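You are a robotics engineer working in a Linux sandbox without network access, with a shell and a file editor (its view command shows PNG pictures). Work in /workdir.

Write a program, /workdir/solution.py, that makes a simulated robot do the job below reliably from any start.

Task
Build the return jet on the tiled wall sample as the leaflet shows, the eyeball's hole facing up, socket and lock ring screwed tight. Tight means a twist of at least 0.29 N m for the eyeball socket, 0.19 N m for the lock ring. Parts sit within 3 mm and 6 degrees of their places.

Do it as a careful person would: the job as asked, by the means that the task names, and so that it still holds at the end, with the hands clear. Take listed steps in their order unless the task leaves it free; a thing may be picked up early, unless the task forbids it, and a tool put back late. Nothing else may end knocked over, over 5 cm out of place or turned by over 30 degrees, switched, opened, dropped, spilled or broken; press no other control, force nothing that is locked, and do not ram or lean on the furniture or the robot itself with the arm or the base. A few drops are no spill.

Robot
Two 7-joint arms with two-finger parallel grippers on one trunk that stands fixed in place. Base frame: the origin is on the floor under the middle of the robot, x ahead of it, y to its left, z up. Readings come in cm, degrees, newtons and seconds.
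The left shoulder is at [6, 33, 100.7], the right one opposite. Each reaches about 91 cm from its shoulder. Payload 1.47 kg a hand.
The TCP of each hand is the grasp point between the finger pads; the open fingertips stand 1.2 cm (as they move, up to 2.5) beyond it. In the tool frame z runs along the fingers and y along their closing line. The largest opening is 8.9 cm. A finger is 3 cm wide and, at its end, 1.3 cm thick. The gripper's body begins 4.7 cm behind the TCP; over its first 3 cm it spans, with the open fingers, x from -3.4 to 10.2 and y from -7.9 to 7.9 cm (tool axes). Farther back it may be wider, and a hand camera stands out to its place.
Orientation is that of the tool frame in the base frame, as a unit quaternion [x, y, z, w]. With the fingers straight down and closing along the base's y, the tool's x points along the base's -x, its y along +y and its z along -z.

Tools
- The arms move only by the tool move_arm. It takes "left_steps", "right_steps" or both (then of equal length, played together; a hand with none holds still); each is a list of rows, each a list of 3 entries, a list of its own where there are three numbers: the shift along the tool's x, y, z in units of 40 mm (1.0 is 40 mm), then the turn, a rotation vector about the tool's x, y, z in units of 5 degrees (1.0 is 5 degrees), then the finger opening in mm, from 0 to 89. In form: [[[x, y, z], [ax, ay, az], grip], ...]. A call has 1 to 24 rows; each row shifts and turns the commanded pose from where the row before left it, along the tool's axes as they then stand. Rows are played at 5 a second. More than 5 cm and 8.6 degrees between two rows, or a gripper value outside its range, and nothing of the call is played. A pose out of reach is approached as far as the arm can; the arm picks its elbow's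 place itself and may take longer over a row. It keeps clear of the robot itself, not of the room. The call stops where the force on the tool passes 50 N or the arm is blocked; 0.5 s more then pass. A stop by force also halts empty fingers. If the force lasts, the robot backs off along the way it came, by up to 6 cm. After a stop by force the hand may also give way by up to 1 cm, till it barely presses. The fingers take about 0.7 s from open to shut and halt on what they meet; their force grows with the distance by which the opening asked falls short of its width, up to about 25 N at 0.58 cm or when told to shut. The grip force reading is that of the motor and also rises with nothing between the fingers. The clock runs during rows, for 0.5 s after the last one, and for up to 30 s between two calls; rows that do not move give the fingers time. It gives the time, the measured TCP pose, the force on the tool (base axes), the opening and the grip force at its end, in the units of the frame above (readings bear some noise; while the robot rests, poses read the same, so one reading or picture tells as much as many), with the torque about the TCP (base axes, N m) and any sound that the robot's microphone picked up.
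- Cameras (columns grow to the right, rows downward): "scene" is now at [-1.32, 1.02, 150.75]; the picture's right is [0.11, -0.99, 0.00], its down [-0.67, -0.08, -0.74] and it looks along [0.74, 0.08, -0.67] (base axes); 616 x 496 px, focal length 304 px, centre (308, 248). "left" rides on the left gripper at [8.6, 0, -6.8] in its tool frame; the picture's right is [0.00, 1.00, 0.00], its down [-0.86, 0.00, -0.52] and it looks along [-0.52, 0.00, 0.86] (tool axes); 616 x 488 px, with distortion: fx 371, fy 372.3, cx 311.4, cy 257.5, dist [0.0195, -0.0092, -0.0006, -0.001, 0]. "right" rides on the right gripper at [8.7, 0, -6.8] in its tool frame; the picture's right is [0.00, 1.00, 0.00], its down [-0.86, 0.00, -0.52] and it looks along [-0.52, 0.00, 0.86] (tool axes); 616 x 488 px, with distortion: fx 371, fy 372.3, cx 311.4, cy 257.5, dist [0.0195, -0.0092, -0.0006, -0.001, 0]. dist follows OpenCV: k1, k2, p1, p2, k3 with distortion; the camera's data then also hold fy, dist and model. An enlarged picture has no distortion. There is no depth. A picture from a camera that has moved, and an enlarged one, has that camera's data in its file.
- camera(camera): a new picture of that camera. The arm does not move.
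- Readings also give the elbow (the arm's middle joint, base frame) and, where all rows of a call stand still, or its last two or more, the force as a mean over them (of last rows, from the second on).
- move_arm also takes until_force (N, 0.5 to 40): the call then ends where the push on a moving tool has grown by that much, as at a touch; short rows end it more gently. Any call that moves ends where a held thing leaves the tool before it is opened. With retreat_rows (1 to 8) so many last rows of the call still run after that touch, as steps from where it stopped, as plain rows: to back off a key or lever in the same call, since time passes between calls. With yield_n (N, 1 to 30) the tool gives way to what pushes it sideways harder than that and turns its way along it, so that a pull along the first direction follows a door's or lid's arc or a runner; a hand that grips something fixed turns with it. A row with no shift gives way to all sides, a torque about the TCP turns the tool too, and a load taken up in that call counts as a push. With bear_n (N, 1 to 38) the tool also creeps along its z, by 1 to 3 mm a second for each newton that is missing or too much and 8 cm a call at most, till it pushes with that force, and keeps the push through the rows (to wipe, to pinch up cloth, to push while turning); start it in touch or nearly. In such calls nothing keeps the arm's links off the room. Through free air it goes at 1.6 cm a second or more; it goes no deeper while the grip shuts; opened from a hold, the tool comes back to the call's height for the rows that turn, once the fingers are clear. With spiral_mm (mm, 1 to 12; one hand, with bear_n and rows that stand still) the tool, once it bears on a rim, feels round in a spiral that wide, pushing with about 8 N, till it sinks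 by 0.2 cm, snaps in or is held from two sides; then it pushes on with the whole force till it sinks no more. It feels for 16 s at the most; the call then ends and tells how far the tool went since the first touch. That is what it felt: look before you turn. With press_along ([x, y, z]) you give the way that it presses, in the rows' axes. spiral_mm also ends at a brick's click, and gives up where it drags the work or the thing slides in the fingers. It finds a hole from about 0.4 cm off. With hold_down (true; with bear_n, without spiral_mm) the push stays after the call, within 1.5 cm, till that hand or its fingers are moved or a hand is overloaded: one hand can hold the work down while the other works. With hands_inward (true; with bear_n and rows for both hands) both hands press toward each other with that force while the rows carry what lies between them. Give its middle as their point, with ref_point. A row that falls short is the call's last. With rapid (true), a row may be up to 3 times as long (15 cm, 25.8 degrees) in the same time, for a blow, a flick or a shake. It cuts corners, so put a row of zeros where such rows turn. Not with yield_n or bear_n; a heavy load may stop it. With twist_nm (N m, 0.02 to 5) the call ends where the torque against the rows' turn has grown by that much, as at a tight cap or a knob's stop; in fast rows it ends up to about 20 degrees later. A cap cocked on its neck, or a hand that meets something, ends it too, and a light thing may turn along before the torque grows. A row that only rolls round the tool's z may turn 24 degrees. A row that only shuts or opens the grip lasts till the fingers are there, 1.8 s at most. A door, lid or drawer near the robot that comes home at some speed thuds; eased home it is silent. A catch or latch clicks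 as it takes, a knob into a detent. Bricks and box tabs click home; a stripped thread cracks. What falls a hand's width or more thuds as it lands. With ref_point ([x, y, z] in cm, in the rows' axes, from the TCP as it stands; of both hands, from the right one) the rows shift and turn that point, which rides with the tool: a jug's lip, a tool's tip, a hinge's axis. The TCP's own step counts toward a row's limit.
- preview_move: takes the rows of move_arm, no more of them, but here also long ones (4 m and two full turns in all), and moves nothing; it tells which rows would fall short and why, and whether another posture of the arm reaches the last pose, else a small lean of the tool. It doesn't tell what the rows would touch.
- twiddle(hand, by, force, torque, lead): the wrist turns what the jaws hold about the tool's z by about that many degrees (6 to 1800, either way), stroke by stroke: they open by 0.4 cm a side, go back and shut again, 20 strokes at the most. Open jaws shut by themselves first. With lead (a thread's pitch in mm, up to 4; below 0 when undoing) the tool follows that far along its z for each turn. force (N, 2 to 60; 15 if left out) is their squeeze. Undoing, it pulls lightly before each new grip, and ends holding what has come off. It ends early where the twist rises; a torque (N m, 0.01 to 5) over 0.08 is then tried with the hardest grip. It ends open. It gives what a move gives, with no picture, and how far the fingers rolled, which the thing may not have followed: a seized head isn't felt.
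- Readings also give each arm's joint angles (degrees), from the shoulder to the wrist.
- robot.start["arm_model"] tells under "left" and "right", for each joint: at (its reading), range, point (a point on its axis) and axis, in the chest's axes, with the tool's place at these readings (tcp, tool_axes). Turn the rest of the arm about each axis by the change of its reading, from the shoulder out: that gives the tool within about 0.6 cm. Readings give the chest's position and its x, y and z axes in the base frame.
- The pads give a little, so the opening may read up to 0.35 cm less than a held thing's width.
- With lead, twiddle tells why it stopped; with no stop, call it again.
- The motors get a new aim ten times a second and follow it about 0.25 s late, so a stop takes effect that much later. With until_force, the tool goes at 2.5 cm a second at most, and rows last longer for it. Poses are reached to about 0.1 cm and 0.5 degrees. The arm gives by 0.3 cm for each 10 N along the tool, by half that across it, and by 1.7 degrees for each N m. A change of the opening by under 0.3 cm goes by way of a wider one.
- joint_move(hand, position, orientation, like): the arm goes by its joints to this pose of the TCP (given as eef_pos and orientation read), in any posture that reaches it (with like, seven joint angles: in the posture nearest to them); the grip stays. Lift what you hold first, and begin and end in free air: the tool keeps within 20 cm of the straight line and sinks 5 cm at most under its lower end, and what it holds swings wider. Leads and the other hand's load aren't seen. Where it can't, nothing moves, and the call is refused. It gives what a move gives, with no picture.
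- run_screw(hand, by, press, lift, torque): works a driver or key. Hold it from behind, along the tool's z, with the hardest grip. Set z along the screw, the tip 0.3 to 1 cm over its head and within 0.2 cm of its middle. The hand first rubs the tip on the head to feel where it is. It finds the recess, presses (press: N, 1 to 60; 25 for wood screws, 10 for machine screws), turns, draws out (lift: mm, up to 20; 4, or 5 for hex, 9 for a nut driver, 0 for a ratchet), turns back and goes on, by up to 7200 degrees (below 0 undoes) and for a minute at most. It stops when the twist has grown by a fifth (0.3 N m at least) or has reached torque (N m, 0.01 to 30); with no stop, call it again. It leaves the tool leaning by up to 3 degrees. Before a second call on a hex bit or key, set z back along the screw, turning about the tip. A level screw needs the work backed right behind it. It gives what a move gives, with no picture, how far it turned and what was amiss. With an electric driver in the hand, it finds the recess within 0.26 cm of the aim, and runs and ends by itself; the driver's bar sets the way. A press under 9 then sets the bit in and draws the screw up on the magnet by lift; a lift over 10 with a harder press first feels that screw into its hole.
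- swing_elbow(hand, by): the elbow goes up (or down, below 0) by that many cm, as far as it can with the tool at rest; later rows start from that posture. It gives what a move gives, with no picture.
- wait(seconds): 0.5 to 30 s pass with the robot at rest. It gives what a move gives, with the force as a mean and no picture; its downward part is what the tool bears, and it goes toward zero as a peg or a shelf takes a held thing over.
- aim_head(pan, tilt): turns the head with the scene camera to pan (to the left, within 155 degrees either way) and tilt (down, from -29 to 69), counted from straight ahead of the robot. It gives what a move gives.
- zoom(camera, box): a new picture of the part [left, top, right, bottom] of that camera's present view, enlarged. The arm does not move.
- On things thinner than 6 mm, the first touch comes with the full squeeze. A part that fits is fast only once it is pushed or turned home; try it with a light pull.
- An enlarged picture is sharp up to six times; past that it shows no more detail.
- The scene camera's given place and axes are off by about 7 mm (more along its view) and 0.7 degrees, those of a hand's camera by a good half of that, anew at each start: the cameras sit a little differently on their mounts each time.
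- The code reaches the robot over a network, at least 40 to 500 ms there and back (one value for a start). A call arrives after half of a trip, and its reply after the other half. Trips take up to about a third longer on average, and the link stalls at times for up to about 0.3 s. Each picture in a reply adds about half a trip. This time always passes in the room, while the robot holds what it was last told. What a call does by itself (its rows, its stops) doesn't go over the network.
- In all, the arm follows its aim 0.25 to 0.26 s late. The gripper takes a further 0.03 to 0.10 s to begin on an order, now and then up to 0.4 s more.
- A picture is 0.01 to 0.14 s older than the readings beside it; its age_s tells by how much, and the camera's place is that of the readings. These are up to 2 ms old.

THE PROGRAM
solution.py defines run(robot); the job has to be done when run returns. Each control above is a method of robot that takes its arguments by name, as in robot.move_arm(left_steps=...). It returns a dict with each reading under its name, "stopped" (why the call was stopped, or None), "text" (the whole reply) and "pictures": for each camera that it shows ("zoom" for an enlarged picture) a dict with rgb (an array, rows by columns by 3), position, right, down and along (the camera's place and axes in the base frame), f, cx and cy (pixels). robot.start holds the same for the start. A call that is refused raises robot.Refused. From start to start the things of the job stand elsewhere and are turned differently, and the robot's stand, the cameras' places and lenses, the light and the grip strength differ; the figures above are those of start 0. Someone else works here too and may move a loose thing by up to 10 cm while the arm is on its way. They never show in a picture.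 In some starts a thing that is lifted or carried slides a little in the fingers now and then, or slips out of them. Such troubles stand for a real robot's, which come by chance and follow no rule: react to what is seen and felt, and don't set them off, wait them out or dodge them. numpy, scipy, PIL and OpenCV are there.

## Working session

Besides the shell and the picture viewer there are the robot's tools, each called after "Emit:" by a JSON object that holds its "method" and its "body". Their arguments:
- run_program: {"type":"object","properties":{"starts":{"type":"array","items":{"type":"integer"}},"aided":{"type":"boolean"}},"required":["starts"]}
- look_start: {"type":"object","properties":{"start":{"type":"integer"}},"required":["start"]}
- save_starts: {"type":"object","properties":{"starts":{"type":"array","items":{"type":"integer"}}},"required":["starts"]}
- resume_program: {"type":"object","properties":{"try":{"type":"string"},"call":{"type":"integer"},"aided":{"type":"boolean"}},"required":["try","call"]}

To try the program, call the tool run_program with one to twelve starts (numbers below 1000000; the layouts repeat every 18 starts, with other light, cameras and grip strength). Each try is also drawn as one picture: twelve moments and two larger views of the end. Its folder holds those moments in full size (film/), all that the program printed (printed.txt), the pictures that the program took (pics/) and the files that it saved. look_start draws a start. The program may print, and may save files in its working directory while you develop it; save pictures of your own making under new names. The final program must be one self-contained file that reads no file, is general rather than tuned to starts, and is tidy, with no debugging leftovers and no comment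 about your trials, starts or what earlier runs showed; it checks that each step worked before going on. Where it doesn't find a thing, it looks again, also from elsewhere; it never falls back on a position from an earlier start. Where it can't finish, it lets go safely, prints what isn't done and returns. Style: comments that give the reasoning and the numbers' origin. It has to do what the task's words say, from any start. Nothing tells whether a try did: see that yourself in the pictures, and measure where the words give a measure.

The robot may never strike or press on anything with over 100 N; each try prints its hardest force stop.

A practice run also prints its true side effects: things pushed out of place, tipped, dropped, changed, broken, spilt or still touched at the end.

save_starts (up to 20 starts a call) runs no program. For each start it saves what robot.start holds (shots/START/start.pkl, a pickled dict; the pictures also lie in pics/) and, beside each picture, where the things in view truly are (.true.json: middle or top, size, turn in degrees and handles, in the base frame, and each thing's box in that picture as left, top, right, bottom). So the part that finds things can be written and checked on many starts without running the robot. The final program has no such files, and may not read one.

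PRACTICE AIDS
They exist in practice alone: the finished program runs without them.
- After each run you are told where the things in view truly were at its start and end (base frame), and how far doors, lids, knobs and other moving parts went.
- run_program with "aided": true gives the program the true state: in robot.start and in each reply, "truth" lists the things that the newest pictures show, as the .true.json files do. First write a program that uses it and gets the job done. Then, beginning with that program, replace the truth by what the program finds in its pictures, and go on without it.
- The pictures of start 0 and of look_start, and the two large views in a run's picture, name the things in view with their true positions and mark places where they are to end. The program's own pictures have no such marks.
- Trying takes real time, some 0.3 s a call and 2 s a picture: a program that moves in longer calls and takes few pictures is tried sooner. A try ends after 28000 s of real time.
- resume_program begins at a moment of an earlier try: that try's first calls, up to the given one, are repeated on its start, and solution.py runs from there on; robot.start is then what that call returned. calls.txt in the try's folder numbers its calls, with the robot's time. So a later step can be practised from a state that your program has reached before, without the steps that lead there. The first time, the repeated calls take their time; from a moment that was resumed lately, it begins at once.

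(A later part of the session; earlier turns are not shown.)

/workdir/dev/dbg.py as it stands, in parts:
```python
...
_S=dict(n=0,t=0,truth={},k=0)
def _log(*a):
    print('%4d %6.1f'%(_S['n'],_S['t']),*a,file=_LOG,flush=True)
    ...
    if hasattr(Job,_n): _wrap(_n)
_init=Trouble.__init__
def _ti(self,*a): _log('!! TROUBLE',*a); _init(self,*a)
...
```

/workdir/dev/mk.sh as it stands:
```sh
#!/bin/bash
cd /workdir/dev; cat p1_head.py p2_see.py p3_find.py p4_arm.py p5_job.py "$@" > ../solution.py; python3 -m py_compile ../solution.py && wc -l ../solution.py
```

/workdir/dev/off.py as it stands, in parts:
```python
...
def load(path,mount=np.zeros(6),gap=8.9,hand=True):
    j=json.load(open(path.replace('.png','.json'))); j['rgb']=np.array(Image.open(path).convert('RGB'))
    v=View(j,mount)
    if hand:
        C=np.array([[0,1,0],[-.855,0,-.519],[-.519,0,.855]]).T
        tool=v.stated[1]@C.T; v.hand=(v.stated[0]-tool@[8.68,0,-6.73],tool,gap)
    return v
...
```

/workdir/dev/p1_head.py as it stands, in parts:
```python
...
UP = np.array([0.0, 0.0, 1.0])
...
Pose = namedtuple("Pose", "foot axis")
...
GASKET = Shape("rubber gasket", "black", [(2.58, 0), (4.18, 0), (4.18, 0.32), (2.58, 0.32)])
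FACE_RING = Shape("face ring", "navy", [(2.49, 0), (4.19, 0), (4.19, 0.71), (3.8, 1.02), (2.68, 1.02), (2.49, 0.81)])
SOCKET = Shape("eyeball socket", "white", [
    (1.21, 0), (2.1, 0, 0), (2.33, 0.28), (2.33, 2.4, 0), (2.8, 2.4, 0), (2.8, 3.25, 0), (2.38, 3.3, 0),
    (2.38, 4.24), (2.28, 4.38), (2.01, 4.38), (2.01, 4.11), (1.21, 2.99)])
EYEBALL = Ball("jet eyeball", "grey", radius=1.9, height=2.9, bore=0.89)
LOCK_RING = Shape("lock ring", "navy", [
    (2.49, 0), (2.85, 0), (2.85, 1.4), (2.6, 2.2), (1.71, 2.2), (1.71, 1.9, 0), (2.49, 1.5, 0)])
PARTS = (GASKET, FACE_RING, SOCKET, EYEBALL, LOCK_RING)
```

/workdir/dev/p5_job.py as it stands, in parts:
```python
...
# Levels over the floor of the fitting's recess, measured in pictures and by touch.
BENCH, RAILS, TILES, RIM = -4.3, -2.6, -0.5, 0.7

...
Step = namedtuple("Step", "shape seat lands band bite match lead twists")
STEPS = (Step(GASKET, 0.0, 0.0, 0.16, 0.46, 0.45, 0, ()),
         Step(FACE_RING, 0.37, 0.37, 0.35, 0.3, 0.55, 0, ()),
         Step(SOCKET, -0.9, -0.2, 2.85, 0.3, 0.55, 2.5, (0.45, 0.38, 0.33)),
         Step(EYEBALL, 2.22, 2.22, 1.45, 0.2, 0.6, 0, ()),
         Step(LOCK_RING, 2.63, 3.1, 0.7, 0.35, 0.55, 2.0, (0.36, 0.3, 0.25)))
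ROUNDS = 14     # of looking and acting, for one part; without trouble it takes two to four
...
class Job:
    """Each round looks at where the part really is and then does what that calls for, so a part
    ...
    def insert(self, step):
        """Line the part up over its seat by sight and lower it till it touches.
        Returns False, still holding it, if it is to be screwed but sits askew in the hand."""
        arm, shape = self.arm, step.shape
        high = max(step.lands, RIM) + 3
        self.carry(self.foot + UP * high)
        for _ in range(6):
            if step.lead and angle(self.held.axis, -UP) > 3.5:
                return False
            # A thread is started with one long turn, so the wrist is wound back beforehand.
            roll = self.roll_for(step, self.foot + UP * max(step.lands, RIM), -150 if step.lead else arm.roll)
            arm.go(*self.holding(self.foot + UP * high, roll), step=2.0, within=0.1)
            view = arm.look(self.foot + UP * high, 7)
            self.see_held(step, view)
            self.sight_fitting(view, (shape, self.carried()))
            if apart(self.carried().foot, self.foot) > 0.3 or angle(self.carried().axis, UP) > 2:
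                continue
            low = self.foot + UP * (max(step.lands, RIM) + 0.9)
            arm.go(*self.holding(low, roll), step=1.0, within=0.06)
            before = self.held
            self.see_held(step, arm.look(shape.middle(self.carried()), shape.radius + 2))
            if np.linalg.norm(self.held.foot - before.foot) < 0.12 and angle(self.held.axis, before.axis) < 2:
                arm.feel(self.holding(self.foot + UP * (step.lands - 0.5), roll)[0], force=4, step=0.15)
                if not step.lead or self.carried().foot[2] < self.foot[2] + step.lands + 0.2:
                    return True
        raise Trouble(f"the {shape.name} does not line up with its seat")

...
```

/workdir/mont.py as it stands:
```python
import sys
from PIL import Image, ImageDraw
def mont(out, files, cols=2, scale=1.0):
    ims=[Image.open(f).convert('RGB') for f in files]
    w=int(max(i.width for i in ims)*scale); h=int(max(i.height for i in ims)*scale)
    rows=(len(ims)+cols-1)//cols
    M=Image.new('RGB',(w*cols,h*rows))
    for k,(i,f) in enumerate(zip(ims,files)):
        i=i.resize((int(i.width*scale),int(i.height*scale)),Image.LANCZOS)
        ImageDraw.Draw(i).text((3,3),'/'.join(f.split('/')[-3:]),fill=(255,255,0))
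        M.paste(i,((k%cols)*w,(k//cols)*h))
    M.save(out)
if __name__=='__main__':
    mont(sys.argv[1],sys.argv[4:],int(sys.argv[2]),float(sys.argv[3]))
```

```bash
cd /workdir/runs/018_start7; cat log.txt | cut -c1-170 | sed -n 1,175p
```

```text
   4   10.2 find_fitting  right
   8   15.9       fit wall fitting n11 0.88 mid [65.57 -0.27 78.3 ] foot z 77.95 tilt 1.0 
   8   15.9 calibrate  right
  10   19.3       fit wall fitting n3 0.97 mid [65.6  -0.19 78.34] foot z 77.99 tilt 0.7 
  13   25.5       fit wall fitting n3 0.98 mid [65.74  0.07 78.39] foot z 78.04 tilt 0.7 
  16   33.0       fit wall fitting n3 0.97 mid [65.27 -0.05 78.34] foot z 77.99 tilt 0.5 
  19   38.6       fit wall fitting n3 0.95 mid [65.47  0.04 78.51] foot z 78.16 tilt 0.3 
  20   43.0     stop move_arm stopped in row 12 (right hand): the force on the tool changed by as much as was asked; the commanded pose now 
  20   43.0     mount [-0.13  0.11 -0.27  0.22 -0.27 -0.26] foot [65.51  0.01 78.29] square 90
  20   43.0 survey  right
  25   48.1       fit rubber gasket n3 0.44 mid [65.52 -0.46 78.47] foot z 78.31 tilt 5.4 TRUE [58.6, 20.0, 75.9] z[75.7, 76.1] tilt 0
  25   48.1       fit rubber gasket n111 0.39 mid [65.58 -0.55 78.66] foot z 78.82 tilt 176.0 TRUE [58.6, 20.0, 75.9] z[75.7, 76.1] tilt 0
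  26   48.1       fit face ring n1 0.20 mid [ 74.06 -25.42  74.55] foot z 74.05 tilt 6.2 TRUE [71.1, 24.8, 74.5] z[74.0, 75.1] tilt 0
  26   48.1       fit face ring n37 0.21 mid [ 74.06 -25.17  75.66] foot z 75.19 tilt 20.3 TRUE [71.1, 24.8, 74.5] z[74.0, 75.1] tilt 0
  27   48.1       fit eyeball socket n1 0.89 mid [ 57.8  -22.12  76.2 ] foot z 74.01 tilt 0.2 TRUE [57.8, -22.1, 76.2] z[74.0, 78.4] tilt 0
  28   48.1       fit jet eyeball n1 0.98 mid [ 72.9  -15.68  75.41] foot z 73.96 tilt 0.2 TRUE [73.0, -15.7, 75.4] z[74.0, 76.9] tilt 0
  29   48.1       fit lock ring n1 0.91 mid [ 74.15 -24.52  74.95] foot z 73.85 tilt 0.3 TRUE [74.2, -24.5, 75.1] z[74.0, 76.2] tilt 0
  31   58.4 find_fitting  left
  34   62.4       fit wall fitting n1 0.91 mid [65.53 -0.4  78.23] foot z 77.88 tilt 0.2 
  34   62.4 calibrate  left
  36   64.8       fit wall fitting n3 0.98 mid [65.54 -0.39 78.24] foot z 77.89 tilt 0.2 
  39   71.0       fit wall fitting n3 0.96 mid [65.74 -0.17 78.21] foot z 77.86 tilt 0.4 
  42   78.6       fit wall fitting n3 0.96 mid [65.26  0.   78.23] foot z 77.88 tilt 0.2 
  46   85.0       fit wall fitting n3 0.94 mid [65.47 -0.05 78.62] foot z 78.27 tilt 0.2 
  47   89.5     stop move_arm stopped in row 14 (left hand): the force on the tool changed by as much as was asked; the commanded pose now l
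  47   89.5     mount [-0.21  0.11 -0.36 -0.31 -0.14 -0.09] foot [65.5  -0.07 78.3 ] square 90
  47   89.5 survey  left
  52   94.8       fit rubber gasket n2 0.72 mid [58.53 19.91 75.76] foot z 75.60 tilt 1.3 TRUE [58.6, 20.0, 75.9] z[75.7, 76.1] tilt 0
  53   94.8       fit face ring n1 0.93 mid [71.16 24.73 74.48] foot z 73.97 tilt 0.2 TRUE [71.1, 24.8, 74.5] z[74.0, 75.1] tilt 0
  54   94.8       fit eyeball socket n3 0.29 mid [66.35  3.26 80.79] foot z 78.60 tilt 2.8 TRUE [57.8, -22.1, 76.2] z[74.0, 78.4] tilt 0
  54   94.8       fit eyeball socket n111 0.30 mid [65.18  3.55 81.99] foot z 80.44 tilt 44.9 TRUE [57.8, -22.1, 76.2] z[74.0, 78.4] tilt 0
  55   94.8       fit eyeball socket n1 0.16 mid [72.93 10.74 79.49] foot z 77.31 tilt 3.6 TRUE [57.8, -22.1, 76.2] z[74.0, 78.4] tilt 0
  55   94.8       fit eyeball socket n37 0.60 mid [72.52  9.13 81.11] foot z 81.17 tilt 91.7 TRUE [57.8, -22.1, 76.2] z[74.0, 78.4] tilt 0
  56   94.8       fit eyeball socket n1 0.20 mid [60.68  7.69 74.54] foot z 72.35 tilt 3.1 TRUE [57.8, -22.1, 76.2] z[74.0, 78.4] tilt 0
  56   94.8       fit eyeball socket n37 0.29 mid [60.89  8.75 78.14] foot z 78.20 tilt 91.6 TRUE [57.8, -22.1, 76.2] z[74.0, 78.4] tilt 0
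  57   94.8       fit jet eyeball n3 0.24 mid [66.79  3.51 80.98] foot z 79.53 tilt 1.6 TRUE [73.0, -15.7, 75.4] z[74.0, 76.9] tilt 0
  57   94.8       fit jet eyeball n111 0.38 mid [66.26  3.54 83.35] foot z 82.33 tilt 45.1 TRUE [73.0, -15.7, 75.4] z[74.0, 76.9] tilt 0
  58   94.8       fit jet eyeball n3 0.24 mid [63.87  3.32 82.21] foot z 80.76 tilt 0.6 TRUE [73.0, -15.7, 75.4] z[74.0, 76.9] tilt 0
  58   94.8       fit jet eyeball n111 0.35 mid [64.23  3.47 82.31] foot z 82.27 tilt 88.3 TRUE [73.0, -15.7, 75.4] z[74.0, 76.9] tilt 0
  58   94.8 approach rubber gasket left
  58   94.8     grip [58.58 19.89 76.83] roll 10 lean 0.0 room 1.82
  61  109.1       fit rubber gasket n1 0.74 mid [58.52 19.91 75.83] foot z 75.67 tilt 0.1 TRUE [58.6, 20.0, 75.9] z[75.7, 76.1] tilt 0
  61  109.1 pick rubber gasket left
  61  109.1     grip [58.53 19.91 76.83] roll 10 lean 0.0 room 1.82
  66  116.5     reached [-0.06 -0.08 -0.01]
  69  120.3       fit rubber gasket n1 0.77 mid [58.48 19.83 80.4 ] foot z 80.24 tilt 3.8 TRUE [58.5, 19.9, 80.4] z[80.0, 80.9] tilt 4
  69  120.3     held [0.02 0.06 0.93] skew 3.9 gap 8.35
  69  120.3 insert rubber gasket left
  75  128.7       fit rubber gasket n1 0.68 mid [65.52 -0.06 82.16] foot z 82.00 tilt 0.7 TRUE [65.6, 0.0, 82.2] z[81.9, 82.5] tilt 1
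  75  128.7     held [0.03 0.01 0.97] skew 3.9 gap 8.35
  75  128.7       fit wall fitting n1 0.91 mid [65.49 -0.07 78.65] foot z 78.30 tilt 0.0 
  80  134.7       fit rubber gasket n1 0.69 mid [65.41 -0.14 80.11] foot z 79.95 tilt 0.1 TRUE [65.4, -0.1, 80.1] z[79.9, 80.4] tilt 0
  80  134.7     held [0.02 0.07 0.93] skew 3.9 gap 8.35
  81  137.1     stop move_arm stopped in row 4 (left hand): the force on the tool changed by as much as was asked; the commanded pose now li
  81  137.1     insert True [-0.08 -0.04  1.61] [-1.1, 0.8, 1.4]
  82  138.4 approach rubber gasket left
  82  138.4     grip [65.49 -0.07 79.78] roll 10 lean 0.0 room -0.32
  84  140.2       fit rubber gasket n1 0.68 mid [65.37 -0.15 78.44] foot z 78.28 tilt 1.7 TRUE [65.4, -0.1, 78.5] z[78.3, 78.7] tilt 0
  84  140.2       fit wall fitting n1 0.93 mid [65.5  -0.07 78.65] foot z 78.30 tilt 0.0 
  84  140.2 approach face ring left
  84  140.2     grip [71.16 24.72 75.47] roll -10 lean 0.0 room 1.32
  89  149.8       fit face ring n1 0.90 mid [71.09 24.71 74.52] foot z 74.01 tilt 0.1 TRUE [71.1, 24.8, 74.5] z[74.0, 75.1] tilt 0
  89  149.8 pick face ring left
  89  149.8     grip [71.08 24.71 75.47] roll -10 lean 0.0 room 1.44
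  92  155.6     reached [ 0.02 -0.03 -0.02]
  95  159.7       fit face ring n1 0.90 mid [70.96 24.71 80.53] foot z 80.02 tilt 0.1 TRUE [71.0, 24.8, 80.6] z[80.0, 81.1] tilt 0
  95  159.7     held [0.06 0.1  1.44] skew 0.1 gap 8.35
  95  159.7 insert face ring left
 100  167.3       fit face ring n1 0.85 mid [65.46 -0.06 82.45] foot z 81.94 tilt 0.1 TRUE [65.5, 0.0, 82.5] z[81.9, 83.0] tilt 0
 100  167.3     held [0.02 0.1  1.42] skew 0.0 gap 8.35
 100  167.3       fit wall fitting n1 0.90 mid [65.48 -0.1  78.65] foot z 78.30 tilt 0.0 
 105  173.2       fit face ring n1 0.90 mid [65.57  0.04 80.31] foot z 79.80 tilt 0.3 TRUE [65.6, 0.1, 80.3] z[79.8, 80.9] tilt 0
 105  173.2     held [0.05 0.02 1.51] skew 0.1 gap 8.35
 107  175.1       fit face ring n1 0.83 mid [65.5  -0.07 82.5 ] foot z 81.99 tilt 0.2 TRUE [65.5, 0.0, 82.5] z[82.0, 83.1] tilt 0
 107  175.1     held [0.05 0.03 1.5 ] skew 0.1 gap 8.35
 107  175.1       fit wall fitting n1 0.91 mid [65.51 -0.05 78.65] foot z 78.30 tilt 0.0 
 109  177.4       fit face ring n1 0.90 mid [65.48 -0.07 80.5 ] foot z 79.99 tilt 0.4 TRUE [65.5, 0.0, 80.5] z[79.9, 81.1] tilt 0
 109  177.4     held [0.02 0.05 1.44] skew 0.2 gap 8.35
 110  181.1     stop move_arm stopped in row 10 (left hand): the force on the tool changed by as much as was asked; the commanded pose now l
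 110  181.1     insert True [ 0.01 -0.01  0.75] [-0.5, 0.2, 1.7]
 111  182.3 approach face ring left
 111  182.3     grip [65.51 -0.05 80.14] roll -9 lean 0.0 room -0.07
 113  184.5       fit face ring n1 0.87 mid [65.51 -0.1  79.24] foot z 78.73 tilt 0.1 TRUE [65.6, 0.0, 79.2] z[78.7, 79.8] tilt 0
 113  184.5       fit wall fitting n1 0.90 mid [65.49 -0.08 78.65] foot z 78.30 tilt 0.0 
 113  184.5 approach eyeball socket left
 116  191.4     grip [ 57.8  -22.12  78.72] roll -0 lean 0.0 room 4.55
 119  196.2       fit eyeball socket n1 0.90 mid [ 57.85 -22.1   76.18] foot z 73.99 tilt 0.1 TRUE [57.8, -22.1, 76.2] z[74.0, 78.4] tilt 0
 119  196.2 pick eyeball socket right
 119  196.2     grip [ 57.86 -22.1   78.73] roll 0 lean 0.0 room 4.53
 122  203.6     reached [-0.02  0.01  0.02]
 125  208.2       fit eyeball socket n1 0.89 mid [ 57.77 -22.25  82.14] foot z 79.95 tilt 0.3 TRUE [57.8, -22.2, 82.2] z[80.0, 84.4] tilt 0
 125  208.2     held [-0.03  0.    4.78] skew 0.3 gap 5.69
 125  208.2 insert eyeball socket right
 131  220.2       fit eyeball socket n1 0.90 mid [65.52 -0.04 84.18] foot z 81.99 tilt 0.2 TRUE [65.5, -0.1, 84.2] z[82.0, 86.4] tilt 0
 131  220.2     held [-0.03  0.02  4.76] skew 0.5 gap 5.69
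 131  220.2       fit wall fitting n1 0.87 mid [65.5   0.03 78.65] foot z 78.30 tilt 0.0 
 134  223.7       fit eyeball socket n1 0.92 mid [65.52  0.08 82.08] foot z 79.89 tilt 0.2 TRUE [65.5, 0.1, 82.1] z[79.8, 84.3] tilt 1
 134  223.7     held [-0.03  0.02  4.76] skew 0.4 gap 5.69
 135  228.3     stop move_arm stopped in row 15 (right hand): the force on the tool changed by as much as was asked; the commanded pose now 
 135  228.3     insert True [-0.02 -0.   -0.24] [-0.5, -0.2, 0.4]
 137  237.7     start_thread None [-0.04 -0.05 -0.41] [-2.3, -2.4, 4.6]
 138  239.4 approach eyeball socket right
 138  239.4     grip [65.5   0.03 82.83] roll 150 lean 0.0 room 1.27
 140  241.1       fit eyeball socket n1 0.82 mid [65.5   0.02 80.09] foot z 77.90 tilt 0.3 TRUE [65.5, 0.0, 80.1] z[77.9, 82.3] tilt 0
 140  241.1       fit wall fitting n1 0.93 mid [65.51  0.03 78.65] foot z 78.30 tilt 0.0 
 140  241.1 screw eyeball socket right
 146  256.1     reached [-0.02  0.06 -0.15]
 148  315.0     stop twiddle the twist at the wrist rose to the torque asked for
 148  315.0     twiddle 919.5181638274844 0.1 rolled 774.0 [65.47, -0.05, 82.1]
 149  326.5     stop twiddle the twist at the wrist rose to the torque asked for
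 149  326.5     twiddle 50 0.45 rolled 1.0 [65.48, -0.05, 82.12]
 150  338.0     stop twiddle the twist at the wrist rose to the torque asked for
 150  338.0     twiddle 50 0.45 rolled 1.0 [65.49, -0.04, 82.14]
 150  338.0 approach eyeball socket right
 150  338.0     grip [65.51  0.03 82.13] roll 10 lean 0.0 room 0.57
 152  339.7       fit eyeball socket n1 0.80 mid [65.5  -0.01 79.59] foot z 77.40 tilt 0.2 TRUE [65.5, 0.0, 79.6] z[77.4, 81.8] tilt 0
 152  339.7       fit wall fitting n1 0.92 mid [65.5  -0.01 78.65] foot z 78.30 tilt 0.0 
 152  339.7 approach jet eyeball right
 152  339.7     grip [ 72.9  -15.68  77.66] roll -70 lean 0.0 room 1.85
 156  347.3       fit jet eyeball n1 0.97 mid [ 72.96 -15.69  75.43] foot z 73.98 tilt 0.1 TRUE [73.0, -15.7, 75.4] z[74.0, 76.9] tilt 0
 156  347.3 pick jet eyeball right
 156  347.3     grip [ 72.96 -15.68  77.67] roll -70 lean 0.0 room 1.79
 160  354.6     reached [0.13 0.07 0.02]
 163  358.9       fit jet eyeball n1 0.96 mid [ 73.14 -15.7   81.29] foot z 79.84 tilt 0.7 TRUE [73.1, -15.7, 81.4] z[79.9, 82.8] tilt 1
 163  358.9     held [-0.13  0.04  3.75] skew 0.8 gap 3.71
 163  358.9 insert jet eyeball right
 165  362.5     stop move_arm stopped in row 1 (right hand): the held thing left the tool; the commanded pose is now the measured one
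 165  362.5 !! TROUBLE the right hand stopped in row 1 (right hand): the held thing left the tool; the commanded pose is now the measured one
 165  362.5 recover jet eyeball right
 166  364.0 find_fitting  right
 171  371.3       fit wall fitting n1 0.68 mid [65.51 -0.02 78.65] foot z 78.30 tilt 0.0 
 171  371.3 approach jet eyeball right
 171  371.3 search jet eyeball right
 171  371.3 survey  right
 174  373.5       fit jet eyeball n3 0.58 mid [65.68  0.1  83.08] foot z 81.65 tilt 7.7 TRUE [69.3, -7.8, 79.4] z[78.0, 80.9] tilt 0
 174  373.5       fit jet eyeball n111 0.53 mid [64.93 -0.41 80.56] foot z 79.47 tilt 41.2 TRUE [69.3, -7.8, 79.4] z[78.0, 80.9] tilt 0
 175  373.5       fit jet eyeball n1 0.16 mid [93.7  -8.21 75.82] foot z 74.37 tilt 2.6 TRUE [69.3, -7.8, 79.4] z[78.0, 80.9] tilt 0
 175  373.5       fit jet eyeball n37 0.52 mid [95.7  -8.19 78.37] foot z 78.50 tilt 95.1 TRUE [69.3, -7.8, 79.4] z[78.0, 80.9] tilt 0
 176  373.5       fit jet eyeball n3 0.65 mid [65.31 -0.1  76.98] foot z 75.53 tilt 0.5 TRUE [69.3, -7.8, 79.4] z[78.0, 80.9] tilt 0
 176  373.5       fit jet eyeball n111 0.64 mid [65.68  0.1  83.09] foot z 81.77 tilt 24.9 TRUE [69.3, -7.8, 79.4] z[78.0, 80.9] tilt 0
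 177  373.5       fit lock ring n1 0.81 mid [ 74.2  -24.51  75.04] foot z 73.94 tilt 0.1 TRUE [74.2, -24.5, 75.1] z[74.0, 76.2] tilt 0
 177  373.5     grip [65.68  0.09 85.32] roll -0 lean 0.2 room 1.28
 180  382.6       fit jet eyeball n1 0.39 mid [66.42  0.49 82.83] foot z 81.49 tilt 22.5 TRUE [69.3, -7.8, 79.4] z[78.0, 80.9] tilt 0
 180  382.6 !! TROUBLE the jet eyeball is not where it was
 180  382.6 recover jet eyeball right
 181  384.4 find_fitting  right
 184  387.0       fit wall fitting n1 0.67 mid [65.46 -0.04 78.65] foot z 78.30 tilt 0.0 
 184  387.0 approach jet eyeball right
 184  387.0 search jet eyeball right
 184  387.0 survey  right
 187  389.3       fit jet eyeball n3 0.58 mid [65.66  0.1  83.1 ] foot z 81.65 tilt 6.5 TRUE [69.3, -7.8, 79.4] z[78.0, 80.9] tilt 0
 187  389.3       fit jet eyeball n111 0.48 mid [64.91 -0.42 80.5 ] foot z 79.40 tilt 40.7 TRUE [69.3, -7.8, 79.4] z[78.0, 80.9] tilt 0
 188  389.3       fit jet eyeball n1 0.17 mid [93.59 -8.18 75.92] foot z 74.47 tilt 0.6 TRUE [69.3, -7.8, 79.4] z[78.0, 80.9] tilt 0
 188  389.3       fit jet eyeball n37 0.48 mid [95.44 -8.11 78.58] foot z 78.45 tilt 85.0 TRUE [69.3, -7.8, 79.4] z[78.0, 80.9] tilt 0
 189  389.3       fit jet eyeball n3 0.56 mid [65.66  0.1  83.1 ] foot z 81.65 tilt 5.3 TRUE [69.3, -7.8, 79.4] z[78.0, 80.9] tilt 0
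 189  389.3       fit jet eyeball n111 0.63 mid [65.66  0.1  83.09] foot z 81.76 tilt 24.3 TRUE [69.3, -7.8, 79.4] z[78.0, 80.9] tilt 0
 190  389.3       fit lock ring n1 0.80 mid [ 74.19 -24.51  75.06] foot z 73.96 tilt 0.0 TRUE [74.2, -24.5, 75.1] z[74.0, 76.2] tilt 0
 190  389.3     grip [65.64  0.12 85.31] roll -0 lean 0.8 room 1.23
 193  398.5       fit jet eyeball n1 0.43 mid [66.41  0.54 82.85] foot z 81.51 tilt 22.5 TRUE [69.3, -7.8, 79.4] z[78.0, 80.9] tilt 0
 193  398.5 !! TROUBLE the jet eyeball is not where it was
 193  398.5 recover jet eyeball right
 194  400.2 find_fitting  right
 197  402.9       fit wall fitting n1 0.68 mid [65.47 -0.02 78.65] foot z 78.30 tilt 0.0 
 197  402.9 approach jet eyeball right
 197  402.9 search jet eyeball right
 197  402.9 survey  right
 200  405.0       fit jet eyeball n3 0.54 mid [65.67  0.08 83.09] foot z 81.65 tilt 6.5 TRUE [69.3, -7.8, 79.4] z[78.0, 80.9] tilt 0
 200  405.0       fit jet eyeball n111 0.48 mid [65.11  0.47 83.14] foot z 82.03 tilt 40.4 TRUE [69.3, -7.8, 79.4] z[78.0, 80.9] tilt 0
 201  405.0       fit jet eyeball n1 0.17 mid [93.35 -8.24 76.26] foot z 74.82 tilt 3.4 TRUE [69.3, -7.8, 79.4] z[78.0, 80.9] tilt 0
 201  405.0       fit jet eyeball n37 0.48 mid [96.37 -8.44 77.47] foot z 77.58 tilt 94.6 TRUE [69.3, -7.8, 79.4] z[78.0, 80.9] tilt 0
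 202  405.0       fit jet eyeball n3 0.52 mid [65.67  0.08 83.09] foot z 81.64 tilt 1.9 TRUE [69.3, -7.8, 79.4] z[78.0, 80.9] tilt 0
 202  405.0       fit jet eyeball n111 0.67 mid [65.67  0.08 83.08] foot z 81.76 tilt 24.2 TRUE [69.3, -7.8, 79.4] z[78.0, 80.9] tilt 0
 203  405.0       fit lock ring n1 0.82 mid [ 74.21 -24.53  75.03] foot z 73.93 tilt 0.1 TRUE [74.2, -24.5, 75.1] z[74.0, 76.2] tilt 0
 203  405.0     grip [65.66  0.1  85.31] roll -0 lean 0.7 room 1.24
 206  415.8       fit jet eyeball n1 0.42 mid [66.38  0.46 82.78] foot z 81.44 tilt 22.7 TRUE [69.3, -7.8, 79.4] z[78.0, 80.9] tilt 0
```

```bash
cd /workdir/runs/018_start7; ls pics | grep png | sed -n 40,62p | tr '\n' ' '; sed -n 158,182p calls.txt | tr '\n' ';'; F=$(ls pics/*.png | sed -n 51,58p); python3 ../../mont.py ../../tmp/a.png 4 0.7 $F
```

```text
139_zoom.png 146_zoom.png 153_zoom.png 160_zoom.png 163_zoom.png 170_zoom.png 185_zoom.png 189_zoom.png 197_zoom.png 205_zoom.png 207_zoom.png 208_zoom.png 209_zoom.png 211_zoom.png 212_zoom.png 215_zoom.png 219_zoom.png 221_zoom.png 222_zoom.png 223_zoom.png 224_zoom.png 225_zoom.png 229_zoom.png 158 350.8 s move_arm;159 351.9 s move_arm;160 354.6 s move_arm;161 356.6 s move_arm;162 358.9 s move_arm;163 359.2 s zoom;164 361.4 s move_arm;165 362.5 s move_arm;166 364.0 s move_arm;167 365.3 s move_arm;168 366.5 s move_arm;169 370.2 s move_arm;170 371.3 s move_arm;171 371.6 s zoom;172 373.5 s move_arm;173 373.9 s zoom;174 374.5 s zoom;175 376.1 s zoom;176 377.4 s zoom;177 379.2 s zoom;178 381.5 s move_arm;179 382.6 s move_arm;180 383.0 s zoom;181 384.4 s move_arm;182 385.9 s move_arm;
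```

View /workdir/tmp/a.png

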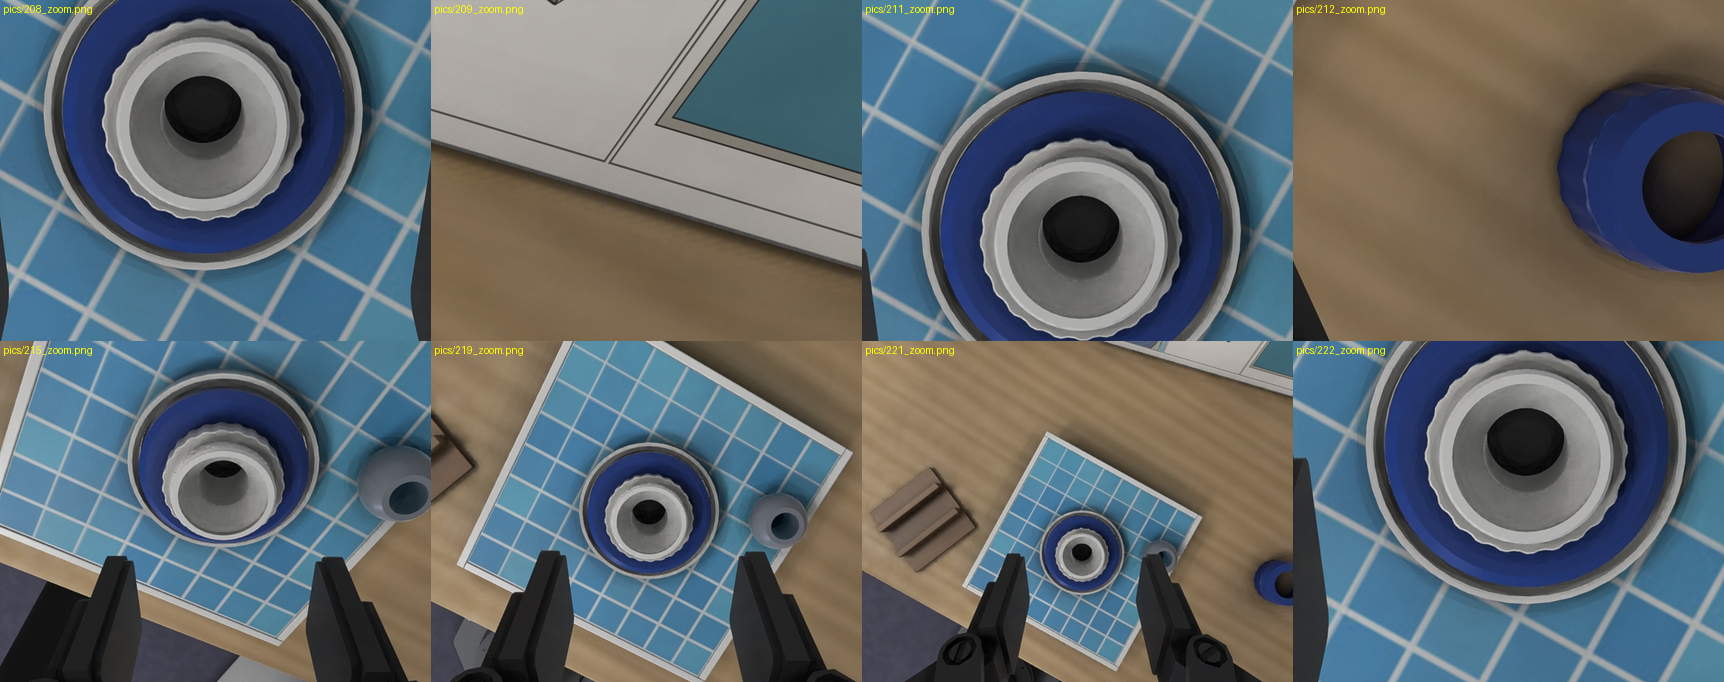

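```bash
cd /workdir/dev && python3 - <<'E'
s=open('p5_job.py').read()
s=s.replace("-4.3, -2.6, -0.5, 0.7","-4.3, -2.6, -0.3, 0.7")
s=s.replace('''0.16, 0.46, 0.45, 0, ()),
         Step(FACE_RING, 0.37, 0.37, 0.35, 0.3, 0.55, 0, ()),
         Step(SOCKET, -0.9, -0.2, 2.85, 0.3, 0.55, 2.5, (0.45, 0.38, 0.33)),
         Step(EYEBALL, 2.22, 2.22, 1.45, 0.2, 0.6, 0, ()),
         Step(LOCK_RING, 2.63, 3.1, 0.7, 0.35, 0.55,''','''0.16, 0.42, 0.48, 0, ()),
         Step(FACE_RING, 0.37, 0.37, 0.35, 0.3, 0.6, 0, ()),
         Step(SOCKET, -0.9, -0.2, 2.85, 0.35, 0.62, 2.5, (0.45, 0.38, 0.33)),
         Step(EYEBALL, 2.22, 2.22, 1.45, 0.4, 0.72, 0, ()),
         Step(LOCK_RING, 2.63, 3.1, 0.7, 0.4, 0.6,''')
s=s.replace('''            low = self.foot + UP * (max(step.lands, RIM) + 0.9)
''','''            low = self.foot + UP * (max(step.lands, RIM) + (1.1 if shape is GASKET else 0.7))
''')
open('p5_job.py','w').write(s)
s=open('dbg.py').read()
s=s.replace("_init=Trouble","""import pickle as _pk
_inst=Job.install
def _install(self,step):
    _pk.dump(dict(n=_S['n'],arm=self.arm.name,foot=self.foot,square=self.square,rest=self.rest,places={k.name:tuple(v) for k,v in self.places.items()},
        fitted={k.name:v for k,v in self.fitted.items()},arms=[(a.mount,a.wood,a.opening) for a in self.arms]),open('state%d.pkl'%STEPS.index(step),'wb'))
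    _log('=== install',step.shape.name); _inst(self,step)
Job.install=_install
def _load(robot,path):
    D=_pk.load(open(path,'rb')); N={p.name:p for p in PARTS}; j=Job(robot)
    j.foot,j.square,j.rest=D['foot'],D['square'],D['rest']; j.places={N[k]:Pose(*v) for k,v in D['places'].items()}; j.fitted={N[k]:v for k,v in D['fitted'].items()}
    for a,(m,w,o) in zip(j.arms,D['arms']): a.mount,a.wood,a.opening=m,w,o
    j.arm=[a for a in j.arms if a.name==D['arm']][0]; return j
_init=Trouble""")
open('dbg.py','w').write(s)
E
./mk.sh dbg.py
```

```text
1178 ../solution.py
```

Emit:
{"method": "run_program", "body": {"starts": [0,4,7,10], "aided": true}}

```text
start 0: the program ran to its end; ended at 1030 s after 696 calls; force stops 0; side effects: none; picture: runs/019_start0/film.png
truly, at the start (base frame, cm): rubber gasket middle [61.4, 23.7, 75.9], turned -72.0 degrees; face ring middle [82.7, 23.5, 74.5], turned -96.0 degrees; jet eyeball middle [66.1, -15.9, 75.4], turned -114.0 degrees; eyeball socket middle [62.7, -24.5, 76.2], turned -103.0 degrees; lock ring middle [74.3, -15.3, 75.1], turned -94.0 degrees; scaled impeller middle [57.0, 82.0, 77.5], turned -90.0 degrees; scrap tray middle [70.5, 78.0, 75.7], turned -90.0 degrees; tiled wall sample middle [65.5, 0.0, 76.5], turned -90.0 degrees
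truly, at the end (base frame, cm): rubber gasket middle [65.7, 0.0, 78.5], turned -91.0 degrees; face ring middle [65.5, 0.0, 79.2], turned -117.0 degrees; jet eyeball middle [65.5, 0.0, 82.0], turned -101.0 degrees; eyeball socket middle [65.5, 0.0, 79.6], turned 44.0 degrees; lock ring middle [65.5, 0.0, 82.4], turned 50.0 degrees; tiled wall sample middle [65.5, 0.0, 76.5], turned -90.0 degrees; gasket rest middle [61.4, 23.7, 74.8], turned -72.0 degrees; leaflet middle [101.1, -2.6, 87.3], turned -88.0 degrees
The rubber gasket is in place.
The face ring is in place.
Trying again: a finger comes down on something at the eyeball socket.
The eyeball socket is in place.
The jet eyeball is in place.
Trying again: the eyeball socket is not where it was.
Trying again: the eyeball socket is not where it was.
Trying again: the eyeball socket is not where it was.
Trying again: the eyeball socket is not where it was.
Trying again: the eyeball socket is not where it was.
Trying again: the eyeball socket is not where it was.
Trying again: the eyeball socket is not where it was.
Trying again: the eyeball socket is not where it was.
Trying again: the eyeball socket is not where it was.
Trying again: the eyeball socket is not where it was.
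Trying again: the eyeball socket is not where it was.
Trying again: the eyeball socket is not where it was.
Trying again: the eyeball socket is not where it was.
Not done: the lock ring would not go in

start 4: the program ran to its end; ended at 818 s after 514 calls; force stops 0; side effects: none; picture: runs/019_start4/film.png
truly, at the start (base frame, cm): rubber gasket middle [62.6, 25.8, 75.9], turned -92.0 degrees; face ring middle [75.6, 23.6, 74.5], turned -96.0 degrees; jet eyeball middle [72.7, -18.3, 75.4], turned -77.0 degrees; eyeball socket middle [60.4, -18.3, 76.2], turned -127.0 degrees; lock ring middle [89.8, -14.6, 75.1], turned -92.0 degrees; tiled wall sample middle [65.5, 0.0, 76.5], turned -90.0 degrees; gasket rest middle [62.6, 25.8, 74.8], turned -92.0 degrees
truly, at the end (base frame, cm): rubber gasket middle [65.6, 0.0, 78.5], turned -115.0 degrees; face ring middle [65.5, -0.1, 79.2], turned -117.0 degrees; jet eyeball middle [65.5, 0.0, 81.9], turned -64.0 degrees; eyeball socket middle [65.5, 0.0, 79.6], turned 22.0 degrees; lock ring middle [65.5, 0.0, 82.4], turned 136.0 degrees; gasket rest middle [62.6, 25.8, 74.8], turned -92.0 degrees; tiled wall sample middle [65.5, 0.0, 76.5], turned -90.0 degrees
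The rubber gasket is in place.
The face ring is in place.
The eyeball socket is in place.
Trying again: the fingers close to 4.19 cm on the jet eyeball.
Trying again: the eyeball socket is not where it was.
The jet eyeball is in place.
Trying again: the eyeball socket is not where it was.
Trying again: the eyeball socket is not where it was.
Trying again: the eyeball socket is not where it was.
Trying again: the eyeball socket is not where it was.
Trying again: the eyeball socket is not where it was.
Trying again: the lock ring is not where it was.
Trying again: the lock ring is not where it was.
Not done: the lock ring is not to be seen

start 7: the program ran to its end; ended at 996 s after 533 calls; force stops 0; side effects: none; picture: runs/019_start7/film.png
truly, at the start (base frame, cm): rubber gasket middle [58.6, 20.0, 75.9], turned -114.0 degrees; face ring middle [71.1, 24.8, 74.5], turned -86.0 degrees; jet eyeball middle [73.0, -15.7, 75.4], turned -84.0 degrees; eyeball socket middle [57.8, -22.1, 76.2], turned -103.0 degrees; lock ring middle [74.2, -24.5, 75.1], turned -125.0 degrees; gasket rest middle [58.6, 20.0, 74.8], turned -114.0 degrees; tiled wall sample middle [65.5, 0.0, 76.5], turned -90.0 degrees
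truly, at the end (base frame, cm): rubber gasket middle [65.4, 0.0, 78.5], turned -129.0 degrees; face ring middle [65.4, 0.1, 79.2], turned -108.0 degrees; jet eyeball middle [65.5, 0.0, 82.0], turned -69.0 degrees; eyeball socket middle [65.5, 0.0, 79.6], turned 53.0 degrees; lock ring middle [65.5, 0.0, 82.5], turned -90.0 degrees; tiled wall sample middle [65.5, 0.0, 76.5], turned -90.0 degrees; gasket rest middle [58.6, 20.0, 74.8], turned -114.0 degrees; leaflet middle [101.5, 5.1, 87.3], turned -77.0 degrees
The rubber gasket is in place.
The face ring is in place.
The eyeball socket is in place.
The jet eyeball is in place.
Trying again: the eyeball socket is not where it was.
Trying again: the eyeball socket is not where it was.
Trying again: the eyeball socket is not where it was.
Trying again: the eyeball socket is not where it was.
Trying again: the lock ring is not where it was.
Trying again: the eyeball socket is not where it was.
Trying again: the lock ring is not where it was.
Trying again: the lock ring is not where it was.
Trying again: the lock ring is not where it was.
Trying again: the lock ring is not where it was.
Trying again: the lock ring is not where it was.
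Trying again: the eyeball socket is not where it was.
Trying again: the lock ring is not where it was.
Not done: the lock ring would not go in

start 10: the program ran to its end; ended at 1087 s after 736 calls; force stops 0; side effects: none; picture: runs/019_start10/film.png
truly, at the start (base frame, cm): rubber gasket middle [63.6, 21.1, 75.9], turned -53.0 degrees; face ring middle [76.9, 20.2, 74.5], turned -95.0 degrees; jet eyeball middle [69.4, -24.2, 75.4], turned -102.0 degrees; eyeball socket middle [57.2, -20.9, 76.2], turned -122.0 degrees; lock ring middle [77.4, -22.7, 75.1], turned -76.0 degrees; gasket rest middle [63.6, 21.1, 74.8], turned -53.0 degrees; tiled wall sample middle [65.5, 0.0, 76.5], turned -90.0 degrees
truly, at the end (base frame, cm): rubber gasket middle [65.5, -0.1, 78.5], turned -70.0 degrees; face ring middle [65.4, -0.1, 79.2], turned -113.0 degrees; jet eyeball middle [65.4, 0.0, 81.9], turned -83.0 degrees; eyeball socket middle [65.4, 0.0, 79.6], turned 30.0 degrees; lock ring middle [65.4, 0.0, 82.4], turned 164.0 degrees; tiled wall sample middle [65.4, 0.0, 76.5], turned -90.0 degrees; gasket rest middle [63.6, 21.1, 74.8], turned -53.0 degrees; leaflet middle [93.9, 12.4, 87.3], turned -87.0 degrees
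The rubber gasket is in place.
The face ring is in place.
The eyeball socket is in place.
The jet eyeball is in place.
Trying again: the eyeball socket is not where it was.
Trying again: the eyeball socket is not where it was.
Trying again: the eyeball socket is not where it was.
Trying again: the eyeball socket is not where it was.
Trying again: the eyeball socket is not where it was.
Trying again: the eyeball socket is not where it was.
Trying again: the eyeball socket is not where it was.
Trying again: the eyeball socket is not where it was.
Trying again: the eyeball socket is not where it was.
Trying again: the eyeball socket is not where it was.
Trying again: the eyeball socket is not where it was.
Trying again: the eyeball socket is not where it was.
Not done: the lock ring would not go in
```

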